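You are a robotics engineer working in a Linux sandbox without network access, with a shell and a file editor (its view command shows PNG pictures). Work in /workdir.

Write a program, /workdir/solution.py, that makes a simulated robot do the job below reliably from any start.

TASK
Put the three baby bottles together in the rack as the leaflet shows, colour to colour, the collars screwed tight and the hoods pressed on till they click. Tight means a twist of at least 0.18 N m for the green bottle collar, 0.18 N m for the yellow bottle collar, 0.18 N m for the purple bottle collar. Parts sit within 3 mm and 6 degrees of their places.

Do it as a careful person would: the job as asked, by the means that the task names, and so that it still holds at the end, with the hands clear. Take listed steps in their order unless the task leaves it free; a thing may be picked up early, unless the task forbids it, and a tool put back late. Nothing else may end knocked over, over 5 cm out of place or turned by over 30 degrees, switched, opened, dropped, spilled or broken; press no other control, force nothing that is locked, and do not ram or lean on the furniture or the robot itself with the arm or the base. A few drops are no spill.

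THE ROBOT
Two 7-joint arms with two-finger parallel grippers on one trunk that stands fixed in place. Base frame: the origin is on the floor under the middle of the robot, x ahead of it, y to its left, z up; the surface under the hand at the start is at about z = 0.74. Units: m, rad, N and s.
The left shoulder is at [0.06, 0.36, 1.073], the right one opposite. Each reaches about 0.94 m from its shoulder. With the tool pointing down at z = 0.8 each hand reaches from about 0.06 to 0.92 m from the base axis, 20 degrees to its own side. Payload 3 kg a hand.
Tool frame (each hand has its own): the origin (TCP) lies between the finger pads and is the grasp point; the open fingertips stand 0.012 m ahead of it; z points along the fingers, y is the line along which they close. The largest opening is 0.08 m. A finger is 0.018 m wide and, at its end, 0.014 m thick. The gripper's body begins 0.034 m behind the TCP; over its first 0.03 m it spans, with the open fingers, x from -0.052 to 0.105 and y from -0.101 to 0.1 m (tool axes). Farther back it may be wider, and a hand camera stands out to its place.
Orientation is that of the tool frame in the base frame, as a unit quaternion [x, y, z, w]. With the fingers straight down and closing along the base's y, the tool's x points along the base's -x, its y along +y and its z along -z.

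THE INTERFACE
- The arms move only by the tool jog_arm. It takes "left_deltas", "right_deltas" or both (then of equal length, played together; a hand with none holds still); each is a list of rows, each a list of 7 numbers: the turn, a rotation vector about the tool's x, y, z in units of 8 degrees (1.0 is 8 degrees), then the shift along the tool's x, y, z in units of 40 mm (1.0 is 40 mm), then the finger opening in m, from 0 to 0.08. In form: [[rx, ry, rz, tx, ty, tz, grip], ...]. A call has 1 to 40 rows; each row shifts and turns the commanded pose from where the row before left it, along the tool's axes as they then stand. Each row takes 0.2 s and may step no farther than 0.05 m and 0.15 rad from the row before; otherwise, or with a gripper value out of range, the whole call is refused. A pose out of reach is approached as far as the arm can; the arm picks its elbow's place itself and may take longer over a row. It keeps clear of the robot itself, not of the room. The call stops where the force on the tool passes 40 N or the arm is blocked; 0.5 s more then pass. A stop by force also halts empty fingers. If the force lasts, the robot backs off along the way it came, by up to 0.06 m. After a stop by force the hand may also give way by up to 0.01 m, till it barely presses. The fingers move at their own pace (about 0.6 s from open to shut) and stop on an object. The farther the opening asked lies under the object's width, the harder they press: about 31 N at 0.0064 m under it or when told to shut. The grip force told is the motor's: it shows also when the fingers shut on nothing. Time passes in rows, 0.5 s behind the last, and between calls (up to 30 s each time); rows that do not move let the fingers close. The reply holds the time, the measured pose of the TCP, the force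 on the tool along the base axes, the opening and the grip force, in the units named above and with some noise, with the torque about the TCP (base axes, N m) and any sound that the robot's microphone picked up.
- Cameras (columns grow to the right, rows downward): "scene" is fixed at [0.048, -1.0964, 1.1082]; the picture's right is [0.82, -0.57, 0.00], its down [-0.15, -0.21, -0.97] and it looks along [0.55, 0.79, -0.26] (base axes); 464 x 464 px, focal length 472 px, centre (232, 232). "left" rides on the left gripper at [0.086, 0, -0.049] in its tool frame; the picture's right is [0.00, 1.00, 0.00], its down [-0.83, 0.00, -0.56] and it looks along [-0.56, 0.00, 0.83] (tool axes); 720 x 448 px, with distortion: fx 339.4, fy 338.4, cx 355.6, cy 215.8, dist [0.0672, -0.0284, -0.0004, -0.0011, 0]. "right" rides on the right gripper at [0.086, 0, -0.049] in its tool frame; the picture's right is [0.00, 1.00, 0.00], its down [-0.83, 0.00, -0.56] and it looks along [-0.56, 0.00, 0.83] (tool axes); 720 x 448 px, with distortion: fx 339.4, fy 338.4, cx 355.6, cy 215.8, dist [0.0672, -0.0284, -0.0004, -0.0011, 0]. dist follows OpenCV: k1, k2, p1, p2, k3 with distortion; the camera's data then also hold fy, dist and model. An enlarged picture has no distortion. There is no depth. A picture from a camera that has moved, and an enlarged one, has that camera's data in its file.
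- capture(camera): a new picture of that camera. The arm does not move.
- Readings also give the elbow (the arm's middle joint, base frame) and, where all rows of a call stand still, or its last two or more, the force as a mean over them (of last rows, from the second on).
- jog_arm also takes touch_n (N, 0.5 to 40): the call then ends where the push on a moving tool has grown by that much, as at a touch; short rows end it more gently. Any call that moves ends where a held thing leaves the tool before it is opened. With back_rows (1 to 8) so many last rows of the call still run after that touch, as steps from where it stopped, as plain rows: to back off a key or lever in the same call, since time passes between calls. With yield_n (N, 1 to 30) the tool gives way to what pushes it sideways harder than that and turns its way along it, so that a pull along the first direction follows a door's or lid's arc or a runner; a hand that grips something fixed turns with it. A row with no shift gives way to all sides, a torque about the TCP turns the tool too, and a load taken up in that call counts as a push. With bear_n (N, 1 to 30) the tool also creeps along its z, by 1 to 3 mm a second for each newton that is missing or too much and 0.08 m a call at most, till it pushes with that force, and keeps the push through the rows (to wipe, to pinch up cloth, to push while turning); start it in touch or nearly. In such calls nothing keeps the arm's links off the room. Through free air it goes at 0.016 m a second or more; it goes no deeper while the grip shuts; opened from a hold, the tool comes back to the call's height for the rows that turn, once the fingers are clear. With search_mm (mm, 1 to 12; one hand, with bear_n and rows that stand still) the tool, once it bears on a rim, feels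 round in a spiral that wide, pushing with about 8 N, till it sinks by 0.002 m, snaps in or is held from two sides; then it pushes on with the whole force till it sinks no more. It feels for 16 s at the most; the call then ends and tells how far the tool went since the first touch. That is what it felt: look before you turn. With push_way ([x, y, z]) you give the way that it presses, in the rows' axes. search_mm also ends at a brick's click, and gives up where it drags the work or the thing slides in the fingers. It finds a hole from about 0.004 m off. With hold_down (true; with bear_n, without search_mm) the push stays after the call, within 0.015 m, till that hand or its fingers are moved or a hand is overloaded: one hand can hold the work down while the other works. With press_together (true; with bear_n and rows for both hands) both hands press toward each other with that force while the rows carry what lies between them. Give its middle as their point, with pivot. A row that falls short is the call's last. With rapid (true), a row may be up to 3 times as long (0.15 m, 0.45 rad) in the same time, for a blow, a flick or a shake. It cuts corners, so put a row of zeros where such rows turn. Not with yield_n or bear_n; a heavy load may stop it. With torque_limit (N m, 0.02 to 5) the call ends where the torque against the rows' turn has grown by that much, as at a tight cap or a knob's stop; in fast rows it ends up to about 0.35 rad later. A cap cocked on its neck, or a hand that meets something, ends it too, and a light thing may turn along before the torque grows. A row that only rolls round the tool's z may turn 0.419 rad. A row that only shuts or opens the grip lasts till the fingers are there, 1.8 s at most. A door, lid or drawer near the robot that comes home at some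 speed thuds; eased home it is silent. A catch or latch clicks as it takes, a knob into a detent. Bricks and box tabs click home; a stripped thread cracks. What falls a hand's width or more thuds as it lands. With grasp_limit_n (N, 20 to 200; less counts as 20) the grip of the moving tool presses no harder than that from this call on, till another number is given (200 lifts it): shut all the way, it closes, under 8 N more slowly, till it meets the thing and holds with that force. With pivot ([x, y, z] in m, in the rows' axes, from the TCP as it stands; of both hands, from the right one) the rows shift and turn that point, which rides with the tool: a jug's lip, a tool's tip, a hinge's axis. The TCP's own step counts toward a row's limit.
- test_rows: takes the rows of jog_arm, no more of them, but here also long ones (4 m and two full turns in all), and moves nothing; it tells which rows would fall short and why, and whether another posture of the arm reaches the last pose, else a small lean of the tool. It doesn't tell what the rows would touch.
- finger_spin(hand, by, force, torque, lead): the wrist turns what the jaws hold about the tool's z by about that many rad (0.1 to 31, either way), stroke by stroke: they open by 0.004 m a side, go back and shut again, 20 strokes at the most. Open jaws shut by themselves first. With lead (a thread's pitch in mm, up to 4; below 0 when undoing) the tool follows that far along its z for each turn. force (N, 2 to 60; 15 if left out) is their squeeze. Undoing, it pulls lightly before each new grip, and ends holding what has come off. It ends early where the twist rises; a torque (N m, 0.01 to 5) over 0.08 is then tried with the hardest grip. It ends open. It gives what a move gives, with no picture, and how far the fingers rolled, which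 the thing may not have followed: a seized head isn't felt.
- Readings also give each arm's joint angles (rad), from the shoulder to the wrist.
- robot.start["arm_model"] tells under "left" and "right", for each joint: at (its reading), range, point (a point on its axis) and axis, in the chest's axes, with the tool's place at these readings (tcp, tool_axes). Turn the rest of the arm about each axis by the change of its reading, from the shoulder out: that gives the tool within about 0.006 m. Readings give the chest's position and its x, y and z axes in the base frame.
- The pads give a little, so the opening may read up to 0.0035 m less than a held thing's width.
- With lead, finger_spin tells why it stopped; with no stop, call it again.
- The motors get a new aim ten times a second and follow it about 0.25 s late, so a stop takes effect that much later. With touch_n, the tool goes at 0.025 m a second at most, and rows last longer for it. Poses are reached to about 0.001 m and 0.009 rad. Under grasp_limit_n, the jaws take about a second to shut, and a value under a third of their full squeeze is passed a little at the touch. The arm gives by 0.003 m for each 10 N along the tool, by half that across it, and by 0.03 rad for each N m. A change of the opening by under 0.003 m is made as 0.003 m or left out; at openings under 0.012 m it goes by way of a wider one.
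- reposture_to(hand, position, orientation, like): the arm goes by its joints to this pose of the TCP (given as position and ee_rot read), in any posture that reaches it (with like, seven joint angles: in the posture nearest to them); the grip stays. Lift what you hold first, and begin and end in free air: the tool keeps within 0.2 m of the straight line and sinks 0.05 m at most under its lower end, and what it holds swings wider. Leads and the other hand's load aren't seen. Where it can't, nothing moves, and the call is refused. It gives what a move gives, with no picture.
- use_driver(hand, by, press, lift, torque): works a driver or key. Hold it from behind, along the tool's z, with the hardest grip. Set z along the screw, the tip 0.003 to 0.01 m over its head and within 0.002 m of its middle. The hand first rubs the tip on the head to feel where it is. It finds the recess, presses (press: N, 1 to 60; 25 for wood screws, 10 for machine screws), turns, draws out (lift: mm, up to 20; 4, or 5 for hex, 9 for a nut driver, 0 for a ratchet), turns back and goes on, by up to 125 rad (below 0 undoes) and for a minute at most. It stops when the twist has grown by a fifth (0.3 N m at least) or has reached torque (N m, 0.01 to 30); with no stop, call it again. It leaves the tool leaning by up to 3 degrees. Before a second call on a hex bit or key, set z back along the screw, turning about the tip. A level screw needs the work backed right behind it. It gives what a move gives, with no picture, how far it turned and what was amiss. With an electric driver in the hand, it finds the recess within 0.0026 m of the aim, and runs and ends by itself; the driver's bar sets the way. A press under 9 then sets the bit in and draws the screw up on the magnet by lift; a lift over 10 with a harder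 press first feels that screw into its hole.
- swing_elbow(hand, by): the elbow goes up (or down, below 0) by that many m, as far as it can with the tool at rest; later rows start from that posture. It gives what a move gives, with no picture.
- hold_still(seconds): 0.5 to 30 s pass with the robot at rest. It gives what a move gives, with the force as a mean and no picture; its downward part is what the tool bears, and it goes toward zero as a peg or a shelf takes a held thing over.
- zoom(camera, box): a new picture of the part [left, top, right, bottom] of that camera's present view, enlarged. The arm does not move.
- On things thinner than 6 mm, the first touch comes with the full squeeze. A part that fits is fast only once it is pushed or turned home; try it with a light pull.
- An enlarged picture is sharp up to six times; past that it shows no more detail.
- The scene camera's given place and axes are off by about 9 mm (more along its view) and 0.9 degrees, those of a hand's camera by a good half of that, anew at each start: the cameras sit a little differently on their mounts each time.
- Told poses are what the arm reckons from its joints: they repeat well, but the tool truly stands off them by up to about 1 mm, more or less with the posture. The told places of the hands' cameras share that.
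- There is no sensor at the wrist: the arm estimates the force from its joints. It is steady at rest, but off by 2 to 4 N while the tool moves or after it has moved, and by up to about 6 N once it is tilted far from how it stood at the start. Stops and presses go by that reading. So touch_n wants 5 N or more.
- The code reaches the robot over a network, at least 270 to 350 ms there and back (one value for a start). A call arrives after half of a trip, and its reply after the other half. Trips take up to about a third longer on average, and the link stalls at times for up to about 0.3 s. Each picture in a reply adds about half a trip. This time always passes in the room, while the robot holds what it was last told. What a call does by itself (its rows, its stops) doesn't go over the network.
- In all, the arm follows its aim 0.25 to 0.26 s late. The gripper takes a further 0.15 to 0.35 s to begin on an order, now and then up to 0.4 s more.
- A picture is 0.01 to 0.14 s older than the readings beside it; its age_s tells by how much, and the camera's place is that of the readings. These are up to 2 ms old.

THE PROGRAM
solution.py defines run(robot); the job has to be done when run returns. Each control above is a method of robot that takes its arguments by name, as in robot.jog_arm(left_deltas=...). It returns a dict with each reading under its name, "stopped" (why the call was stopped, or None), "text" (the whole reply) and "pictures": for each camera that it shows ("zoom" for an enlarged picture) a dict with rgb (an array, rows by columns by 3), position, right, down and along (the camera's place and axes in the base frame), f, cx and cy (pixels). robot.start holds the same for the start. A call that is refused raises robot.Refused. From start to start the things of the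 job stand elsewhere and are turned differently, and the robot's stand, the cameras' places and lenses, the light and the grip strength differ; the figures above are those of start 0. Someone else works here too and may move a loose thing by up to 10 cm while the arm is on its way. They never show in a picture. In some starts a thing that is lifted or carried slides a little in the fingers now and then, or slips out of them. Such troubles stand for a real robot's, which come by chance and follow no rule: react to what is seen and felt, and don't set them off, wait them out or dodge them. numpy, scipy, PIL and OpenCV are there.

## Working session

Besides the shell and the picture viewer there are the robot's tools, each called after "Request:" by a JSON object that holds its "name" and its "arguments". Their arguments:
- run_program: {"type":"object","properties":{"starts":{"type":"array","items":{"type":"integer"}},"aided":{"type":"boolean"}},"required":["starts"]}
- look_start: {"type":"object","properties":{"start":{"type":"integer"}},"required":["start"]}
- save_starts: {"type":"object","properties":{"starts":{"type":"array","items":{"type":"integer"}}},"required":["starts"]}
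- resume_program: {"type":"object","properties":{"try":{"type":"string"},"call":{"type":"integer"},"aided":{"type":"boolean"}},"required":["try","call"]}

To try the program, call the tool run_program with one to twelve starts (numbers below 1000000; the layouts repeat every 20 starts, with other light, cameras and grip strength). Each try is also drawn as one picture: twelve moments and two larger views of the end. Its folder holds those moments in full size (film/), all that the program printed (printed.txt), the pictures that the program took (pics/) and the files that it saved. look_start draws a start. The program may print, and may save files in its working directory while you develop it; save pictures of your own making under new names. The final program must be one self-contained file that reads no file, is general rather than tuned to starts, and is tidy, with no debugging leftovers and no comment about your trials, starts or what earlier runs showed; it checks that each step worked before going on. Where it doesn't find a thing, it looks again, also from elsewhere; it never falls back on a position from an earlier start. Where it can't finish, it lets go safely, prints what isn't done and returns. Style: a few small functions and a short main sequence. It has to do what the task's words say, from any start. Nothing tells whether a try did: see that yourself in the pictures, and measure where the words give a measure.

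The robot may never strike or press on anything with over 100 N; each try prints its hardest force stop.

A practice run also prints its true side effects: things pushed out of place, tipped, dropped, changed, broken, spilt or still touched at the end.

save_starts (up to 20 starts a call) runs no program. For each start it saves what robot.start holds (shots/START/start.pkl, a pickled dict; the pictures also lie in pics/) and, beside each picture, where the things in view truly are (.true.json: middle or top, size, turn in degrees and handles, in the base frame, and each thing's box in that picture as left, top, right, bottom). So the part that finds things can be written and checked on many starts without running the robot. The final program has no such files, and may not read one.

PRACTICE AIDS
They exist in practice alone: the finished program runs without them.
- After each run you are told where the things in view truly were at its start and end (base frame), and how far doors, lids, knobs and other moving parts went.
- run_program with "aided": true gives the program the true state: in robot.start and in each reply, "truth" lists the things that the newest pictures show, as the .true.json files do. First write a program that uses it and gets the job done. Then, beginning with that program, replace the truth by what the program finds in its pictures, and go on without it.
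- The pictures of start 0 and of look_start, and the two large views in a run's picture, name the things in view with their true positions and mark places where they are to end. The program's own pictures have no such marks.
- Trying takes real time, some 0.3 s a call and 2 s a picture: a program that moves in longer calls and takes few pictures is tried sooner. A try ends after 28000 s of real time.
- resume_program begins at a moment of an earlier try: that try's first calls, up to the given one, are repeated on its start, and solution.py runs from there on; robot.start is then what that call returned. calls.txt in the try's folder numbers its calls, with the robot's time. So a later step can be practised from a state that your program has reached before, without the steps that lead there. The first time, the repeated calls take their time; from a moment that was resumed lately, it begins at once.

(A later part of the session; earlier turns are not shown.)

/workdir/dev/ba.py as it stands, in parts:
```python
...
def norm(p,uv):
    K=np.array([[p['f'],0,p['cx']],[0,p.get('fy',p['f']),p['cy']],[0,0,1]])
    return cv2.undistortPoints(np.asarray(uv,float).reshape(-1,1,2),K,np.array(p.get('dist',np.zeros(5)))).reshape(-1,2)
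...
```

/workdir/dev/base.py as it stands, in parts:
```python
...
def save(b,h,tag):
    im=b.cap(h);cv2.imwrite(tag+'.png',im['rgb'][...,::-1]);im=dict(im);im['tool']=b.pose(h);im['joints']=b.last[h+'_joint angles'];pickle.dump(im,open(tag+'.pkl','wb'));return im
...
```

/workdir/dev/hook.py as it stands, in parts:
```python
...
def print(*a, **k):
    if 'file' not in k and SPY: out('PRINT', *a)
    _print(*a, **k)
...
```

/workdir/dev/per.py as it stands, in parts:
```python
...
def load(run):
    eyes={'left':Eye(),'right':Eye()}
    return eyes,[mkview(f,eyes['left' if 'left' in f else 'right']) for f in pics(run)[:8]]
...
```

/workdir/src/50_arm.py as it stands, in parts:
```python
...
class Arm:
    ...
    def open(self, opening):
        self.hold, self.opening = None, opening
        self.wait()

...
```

View /tmp/ends056.png

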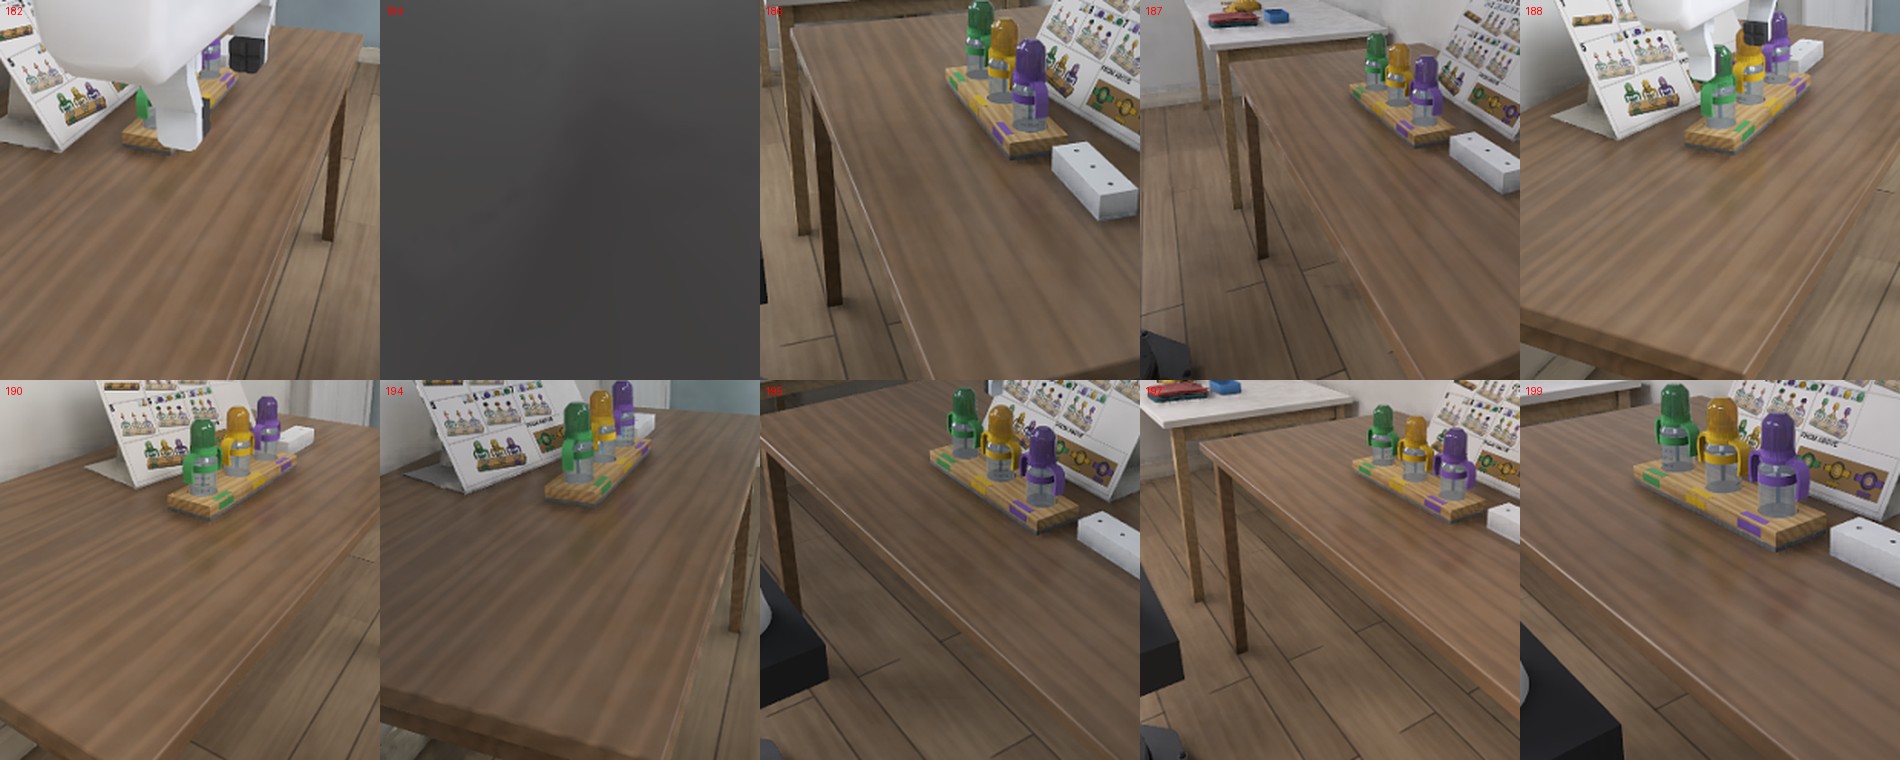

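```bash
cd /workdir && python - <<'E'
from PIL import Image, ImageDraw
import glob
W=Image.new('RGB',(4*480,2*299))
for r,s in enumerate((182,184)):
    ps=sorted(glob.glob(f'/workdir/runs/056_start{s}/pics/*.png')); print(len(ps),[p.split('/')[-1] for p in ps[-9:]])
    for c,p in enumerate([ps[-7],ps[-4],ps[-2],ps[-1]]):
        im=Image.open(p).convert('RGB').resize((480,299),Image.LANCZOS); ImageDraw.Draw(im).text((5,5),f'{s} '+p.split('/')[-1],fill='red'); W.paste(im,(c*480,r*299))
W.save('/tmp/ends056b.png')
E
```

```text
100 ['677_right.png', '821_right.png', '832_right.png', '836_right.png', '841_right.png', '845_right.png', '855_right.png', '987_right.png', '998_right.png']
101 ['792_right.png', '804_right.png', '807_right.png', '812_right.png', '816_right.png', '826_right.png', '977_right.png', '988_right.png', '991_right.png']
```

View /tmp/ends056b.png

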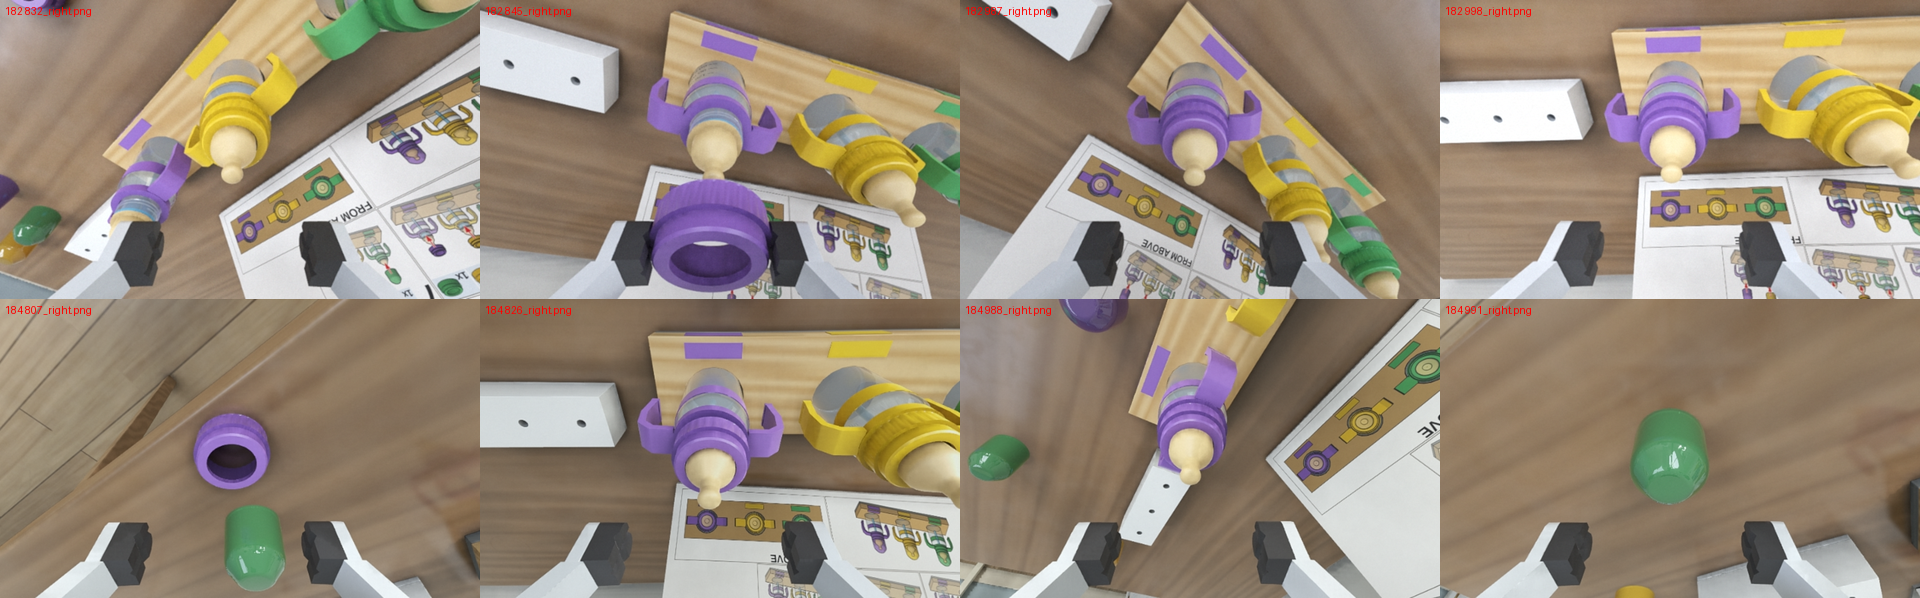

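View /workdir/runs/056_start184/film.png

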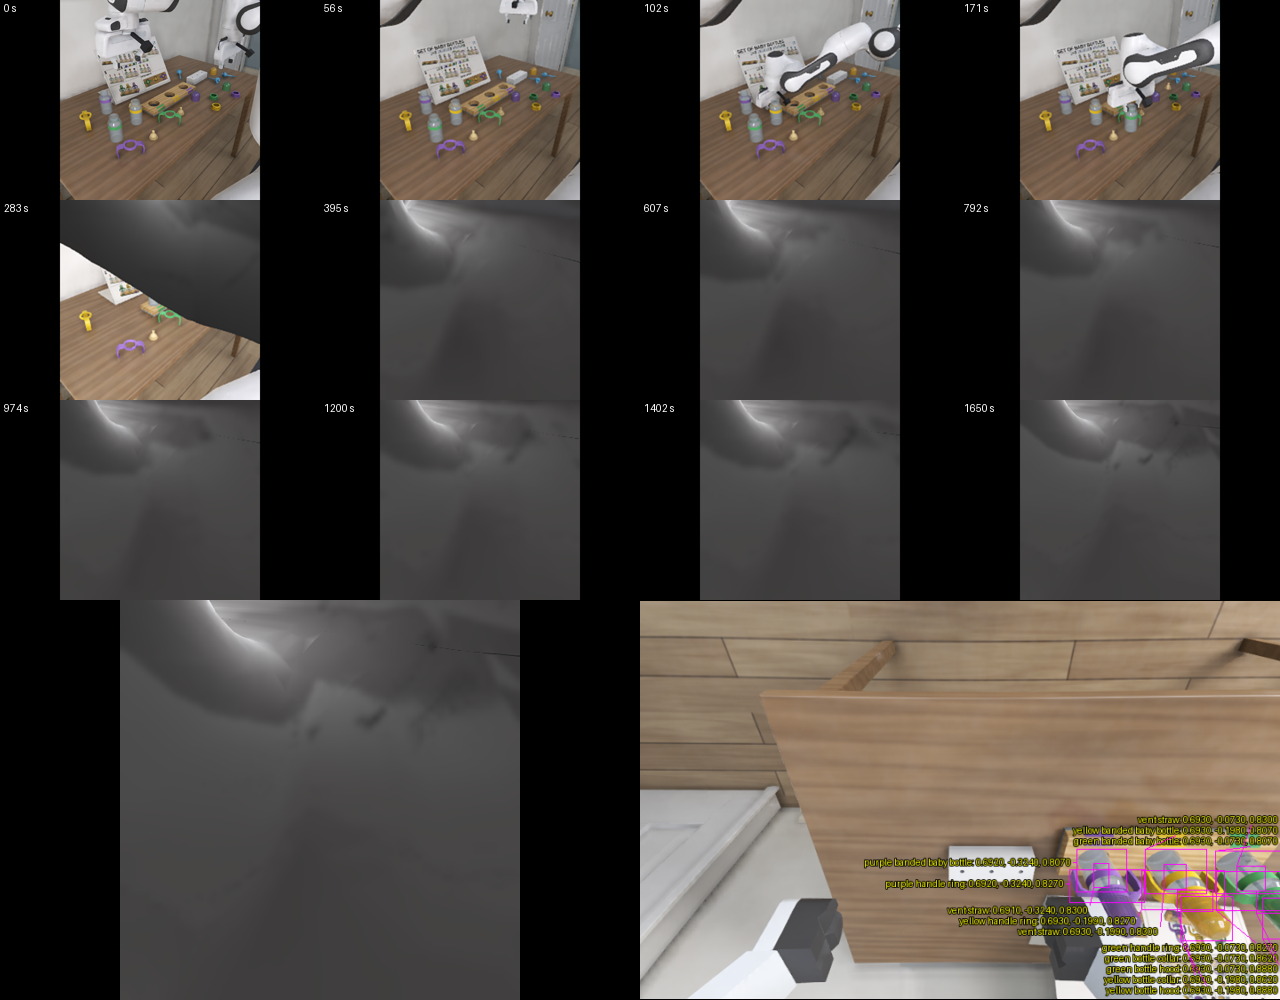

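```bash
cd /workdir && python - <<'E'
from PIL import Image, ImageDraw
import glob, os, pickle, numpy as np
W=Image.new('RGB',(3*560,2*348))
for r,s in enumerate((182,184)):
    ps=sorted(glob.glob(f'/workdir/runs/056_start{s}/pics/*.png'),key=lambda p:int(os.path.basename(p).split('_')[0])); print([p.split('/')[-1] for p in ps[-9:]])
    for c,p in enumerate([ps[-7],ps[-4],ps[-1]]):
        im=Image.open(p).convert('RGB').resize((560,348),Image.LANCZOS); ImageDraw.Draw(im).text((5,5),f'{s}  '+p.split('/')[-1],fill='red'); W.paste(im,(c*560,r*348))
W.save('/tmp/ends056b.png')
for k in range(20):
    st=pickle.load(open(f'shots/{k}/start.pkl','rb')); p=np.array(st['pictures']['scene']['position'])
    print(k,p.round(2),'to home %.2f'%min(np.linalg.norm(p-[.36,y,1.12]) for y in (.58,-.58)), np.round(st['left_position'],2), np.round(st['right_position'],2))
E
ls runs/056_start184/pics | head -4; cat runs/056_start184/pics/*scene.json 2>/dev/null | head -c 400
```

```text
['1001_right.png', '1009_right.png', '1022_right.png', '1025_right.png', '1034_right.png', '1047_right.png', '1050_right.png', '1058_right.png', '1070_right.png']
['991_right.png', '1001_right.png', '1013_right.png', '1016_right.png', '1024_right.png', '1036_right.png', '1039_right.png', '1047_right.png', '1060_right.png']
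0 [ 0.05 -1.1   1.11] to home 0.60 [0.51 0.3  1.07] [ 0.66 -0.2   1.07]
1 [ 0.17 -1.09  1.26] to home 0.56 [0.64 0.14 0.99] [ 0.55 -0.25  1.  ]
2 [0.17 0.79 1.13] to home 0.29 [0.53 0.29 1.07] [ 0.51 -0.1   1.04]
3 [ 0.16 -1.05  1.25] to home 0.53 [0.58 0.24 1.01] [ 0.58 -0.17  1.08]
4 [0.25 0.69 1.09] to home 0.16 [0.58 0.14 1.04] [ 0.57 -0.37  1.  ]
5 [0.35 0.84 1.08] to home 0.26 [0.51 0.32 1.02] [ 0.55 -0.13  0.99]
6 [ 0.14 -1.05  1.19] to home 0.53 [0.54 0.28 0.99] [ 0.5  -0.17  1.09]
7 [-0.04 -0.86  1.34] to home 0.54 [0.53 0.24 1.04] [ 0.49 -0.26  1.08]
8 [ 0.08 -1.02  1.09] to home 0.52 [0.57 0.2  1.01] [ 0.47 -0.22  1.02]
9 [0.1  0.73 1.2 ] to home 0.31 [0.65 0.19 1.01] [ 0.62 -0.29  1.04]
10 [-0.12 -0.89  1.08] to home 0.58 [0.55 0.18 1.07] [ 0.5  -0.29  1.09]
11 [0.31 0.84 1.22] to home 0.29 [0.53 0.17 1.07] [ 0.56 -0.26  0.99]
12 [0.2  0.73 1.19] to home 0.23 [0.5  0.2  1.08] [ 0.64 -0.27  0.99]
13 [-0.01 -0.81  1.27] to home 0.46 [0.44 0.31 1.07] [ 0.53 -0.18  1.06]
14 [0.69 0.87 1.2 ] to home 0.45 [0.55 0.29 1.06] [ 0.67 -0.13  1.08]
15 [0.05 0.64 1.25] to home 0.34 [0.59 0.22 1.09] [ 0.56 -0.31  1.04]
16 [ 0.34 -1.47  1.31] to home 0.91 [0.61 0.24 1.03] [ 0.58 -0.33  1.  ]
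17 [ 0.19 -1.12  1.26] to home 0.58 [0.62 0.28 1.09] [ 0.64 -0.27  1.03]
18 [0.33 0.78 1.19] to home 0.21 [0.61 0.14 1.02] [ 0.55 -0.43  1.04]
19 [ 0.12 -1.03  1.09] to home 0.51 [0.58 0.36 1.08] [ 0.67 -0.15  1.06]
000_left.json
000_left.png
000_right.json
000_right.png
{"position": [0.0895, 0.5434, 1.3097], "right": [-0.75, -0.6614, 0.0], "down": [-0.3331, 0.3777, -0.864], "along": [0.5714, -0.648, -0.5035], "f": 471.8, "cx": 232.0, "cy": 232.0, "age_s": 0.093}
```

View /tmp/ends056b.png

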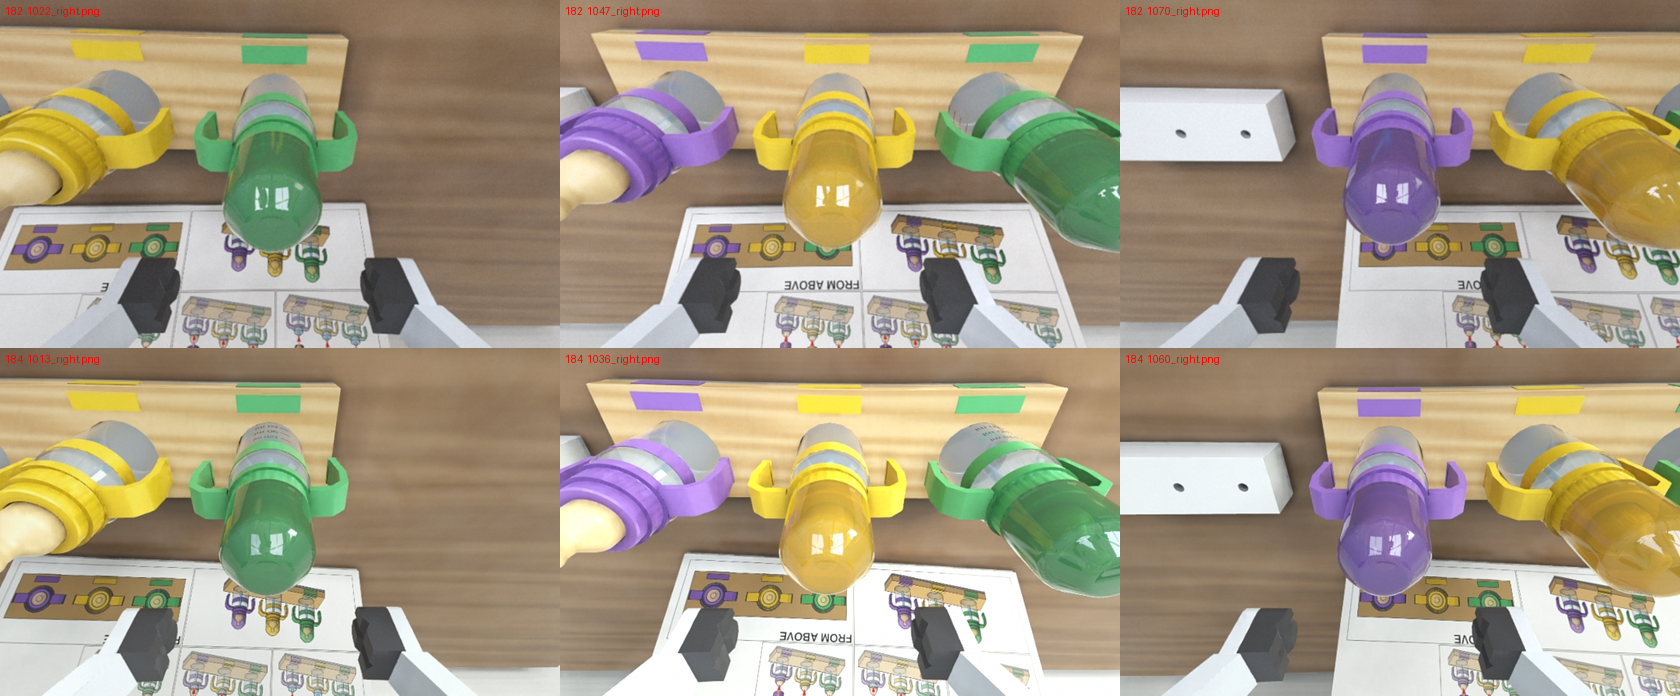

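```bash
cd /workdir && cmp solution.py runs/056_start199/solution.py && echo "same file as tried"; grep -nE "LOG|DEBUG|pickle|truth|[^._a-z]open\(|imread|np\.load|time\.sleep|TODO" solution.py; grep -n "print(" solution.py; grep -n "#" solution.py | grep -v -- "-----" | cut -c1-150; tail -32 solution.py
```

```text
same file as tried
670:    def open(self, opening):
1636:            print(f"Trouble: {trouble}")
1646:        print(f"Trouble: {trouble}")
1652:            print(f"Not done: the {colour} bottle, from its {ORDER[int(bench.progress(colour))]} on")
55:# A shape is a list of (paint, convex pieces); paint None is the thing's own colour.
56:# A piece of four corners is a patch, seen only from the side where they run anticlockwise.
104:# Ways to rest on the table, as turns about the part's x and y in degrees.
121:    askew: bool = False  # it leans or lies on something other than the table
155:    maps["yellow"] = np.maximum(maps["yellow"], 0.38 * maps["beige"])  # glare makes yellow pale
271:    blur: int = 41  # pixels by which the fingers may show off their drawing
312:# The plan by which each fixture is found: its height, front, back (None if hidden) and half length in mm.
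482:# A stance is (x, y, z, yaw, tilt, bank) of the tool. With the angles at 0 the fingers point down and the
483:# camera is on the robot's side. Tilt swings the fingers away from the camera; bank lifts one of them.
486:HIGH = TABLE + 0.38  # above everything on the table
697:    pads: float           # height of the pads' middle on the part
698:    widths: tuple         # between which the jaws stop on it
699:    openings: tuple       # of the jaws as they come and go: roomy, and narrow
700:    lead: float           # height on the part of the rim that has to find its way
701:    entry: float          # the part's foot when that rim arrives
702:    seat: float           # the part's foot when it is in place
703:    leeway: float = 3     # by how much the hand may stop short of that
704:    sway: float = 0       # radius of the circles that help it past an edge
705:    closing: float = 0    # the opening asked to hold it
708:    depth: float = 3      # how far out along the fingers the pads' middle lies
709:    run_in: float = 8     # the last stretch to it, which goes along the fingers
710:    dip: float = 0        # of the loosened jaws, to get them off it
711:    steady: float = 30    # the lean in degrees from which it safely falls back onto its foot
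723:AWKWARD = 3  # the cost of a hold from which it pays to move the part first
730:    grip: np.ndarray      # the part's pose in the tool frame
733:    fits: bool            # whether the part can go onto a bottle in this hold
734:    swing: float = 0      # by how much the shutting jaws turn the part into line
738:    sight: tuple = None   # how the camera saw the part when the jaws had shut
778:    point: tuple          # between them, on the part
779:    depth: float          # how far out along the fingers that lies
785:    spins: tuple = tuple(np.arange(0, 360, 7.5))  # the turns about the part's axis that will do
935:        self.tried = []        # tool poses at which the present part has been taken or missed
936:        self.last_seen = None  # where a part has just gone missing
937:        self.sweeps = 0        # searches of the whole table that were in vain
1124:NEARBY = 0.15  # within which one part may keep the hand from another
1452:ENOUGH_TWIST = 0.3  # N m, well over what is asked
        bench.tight.add(colour)
    else:
        add_part(bench, ORDER[int(done)], colour)


def assemble(bench):
    """Take each step on all three bottles before the next; screw a collar as soon as it is on."""
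    tries = Counter()
    while steps := [step for step in ((bench.progress(colour), colour) for colour in COLOURS)
                    if step[0] < len(ORDER) and tries[step] < 14]:
        step = min(steps, key=lambda step: (int(step[0]), tries[step] // 5))
        tries[step] += 1
        try:
            advance(bench, step[1])
        except (Trouble, bench.fitter.robot.Refused) as trouble:
            print(f"Trouble: {trouble}")


def run(robot):
    bench = Bench(robot)
    try:
        bench.survey()
        bench.study_rack()
        assemble(bench)
    except (Trouble, robot.Refused) as trouble:
        print(f"Trouble: {trouble}")
    for step in (free_hands, free_hands, Bench.park):
        with suppress(Trouble, robot.Refused):
            step(bench)
    for colour in COLOURS:
        if bench.progress(colour) < len(ORDER):
            print(f"Not done: the {colour} bottle, from its {ORDER[int(bench.progress(colour))]} on")
```

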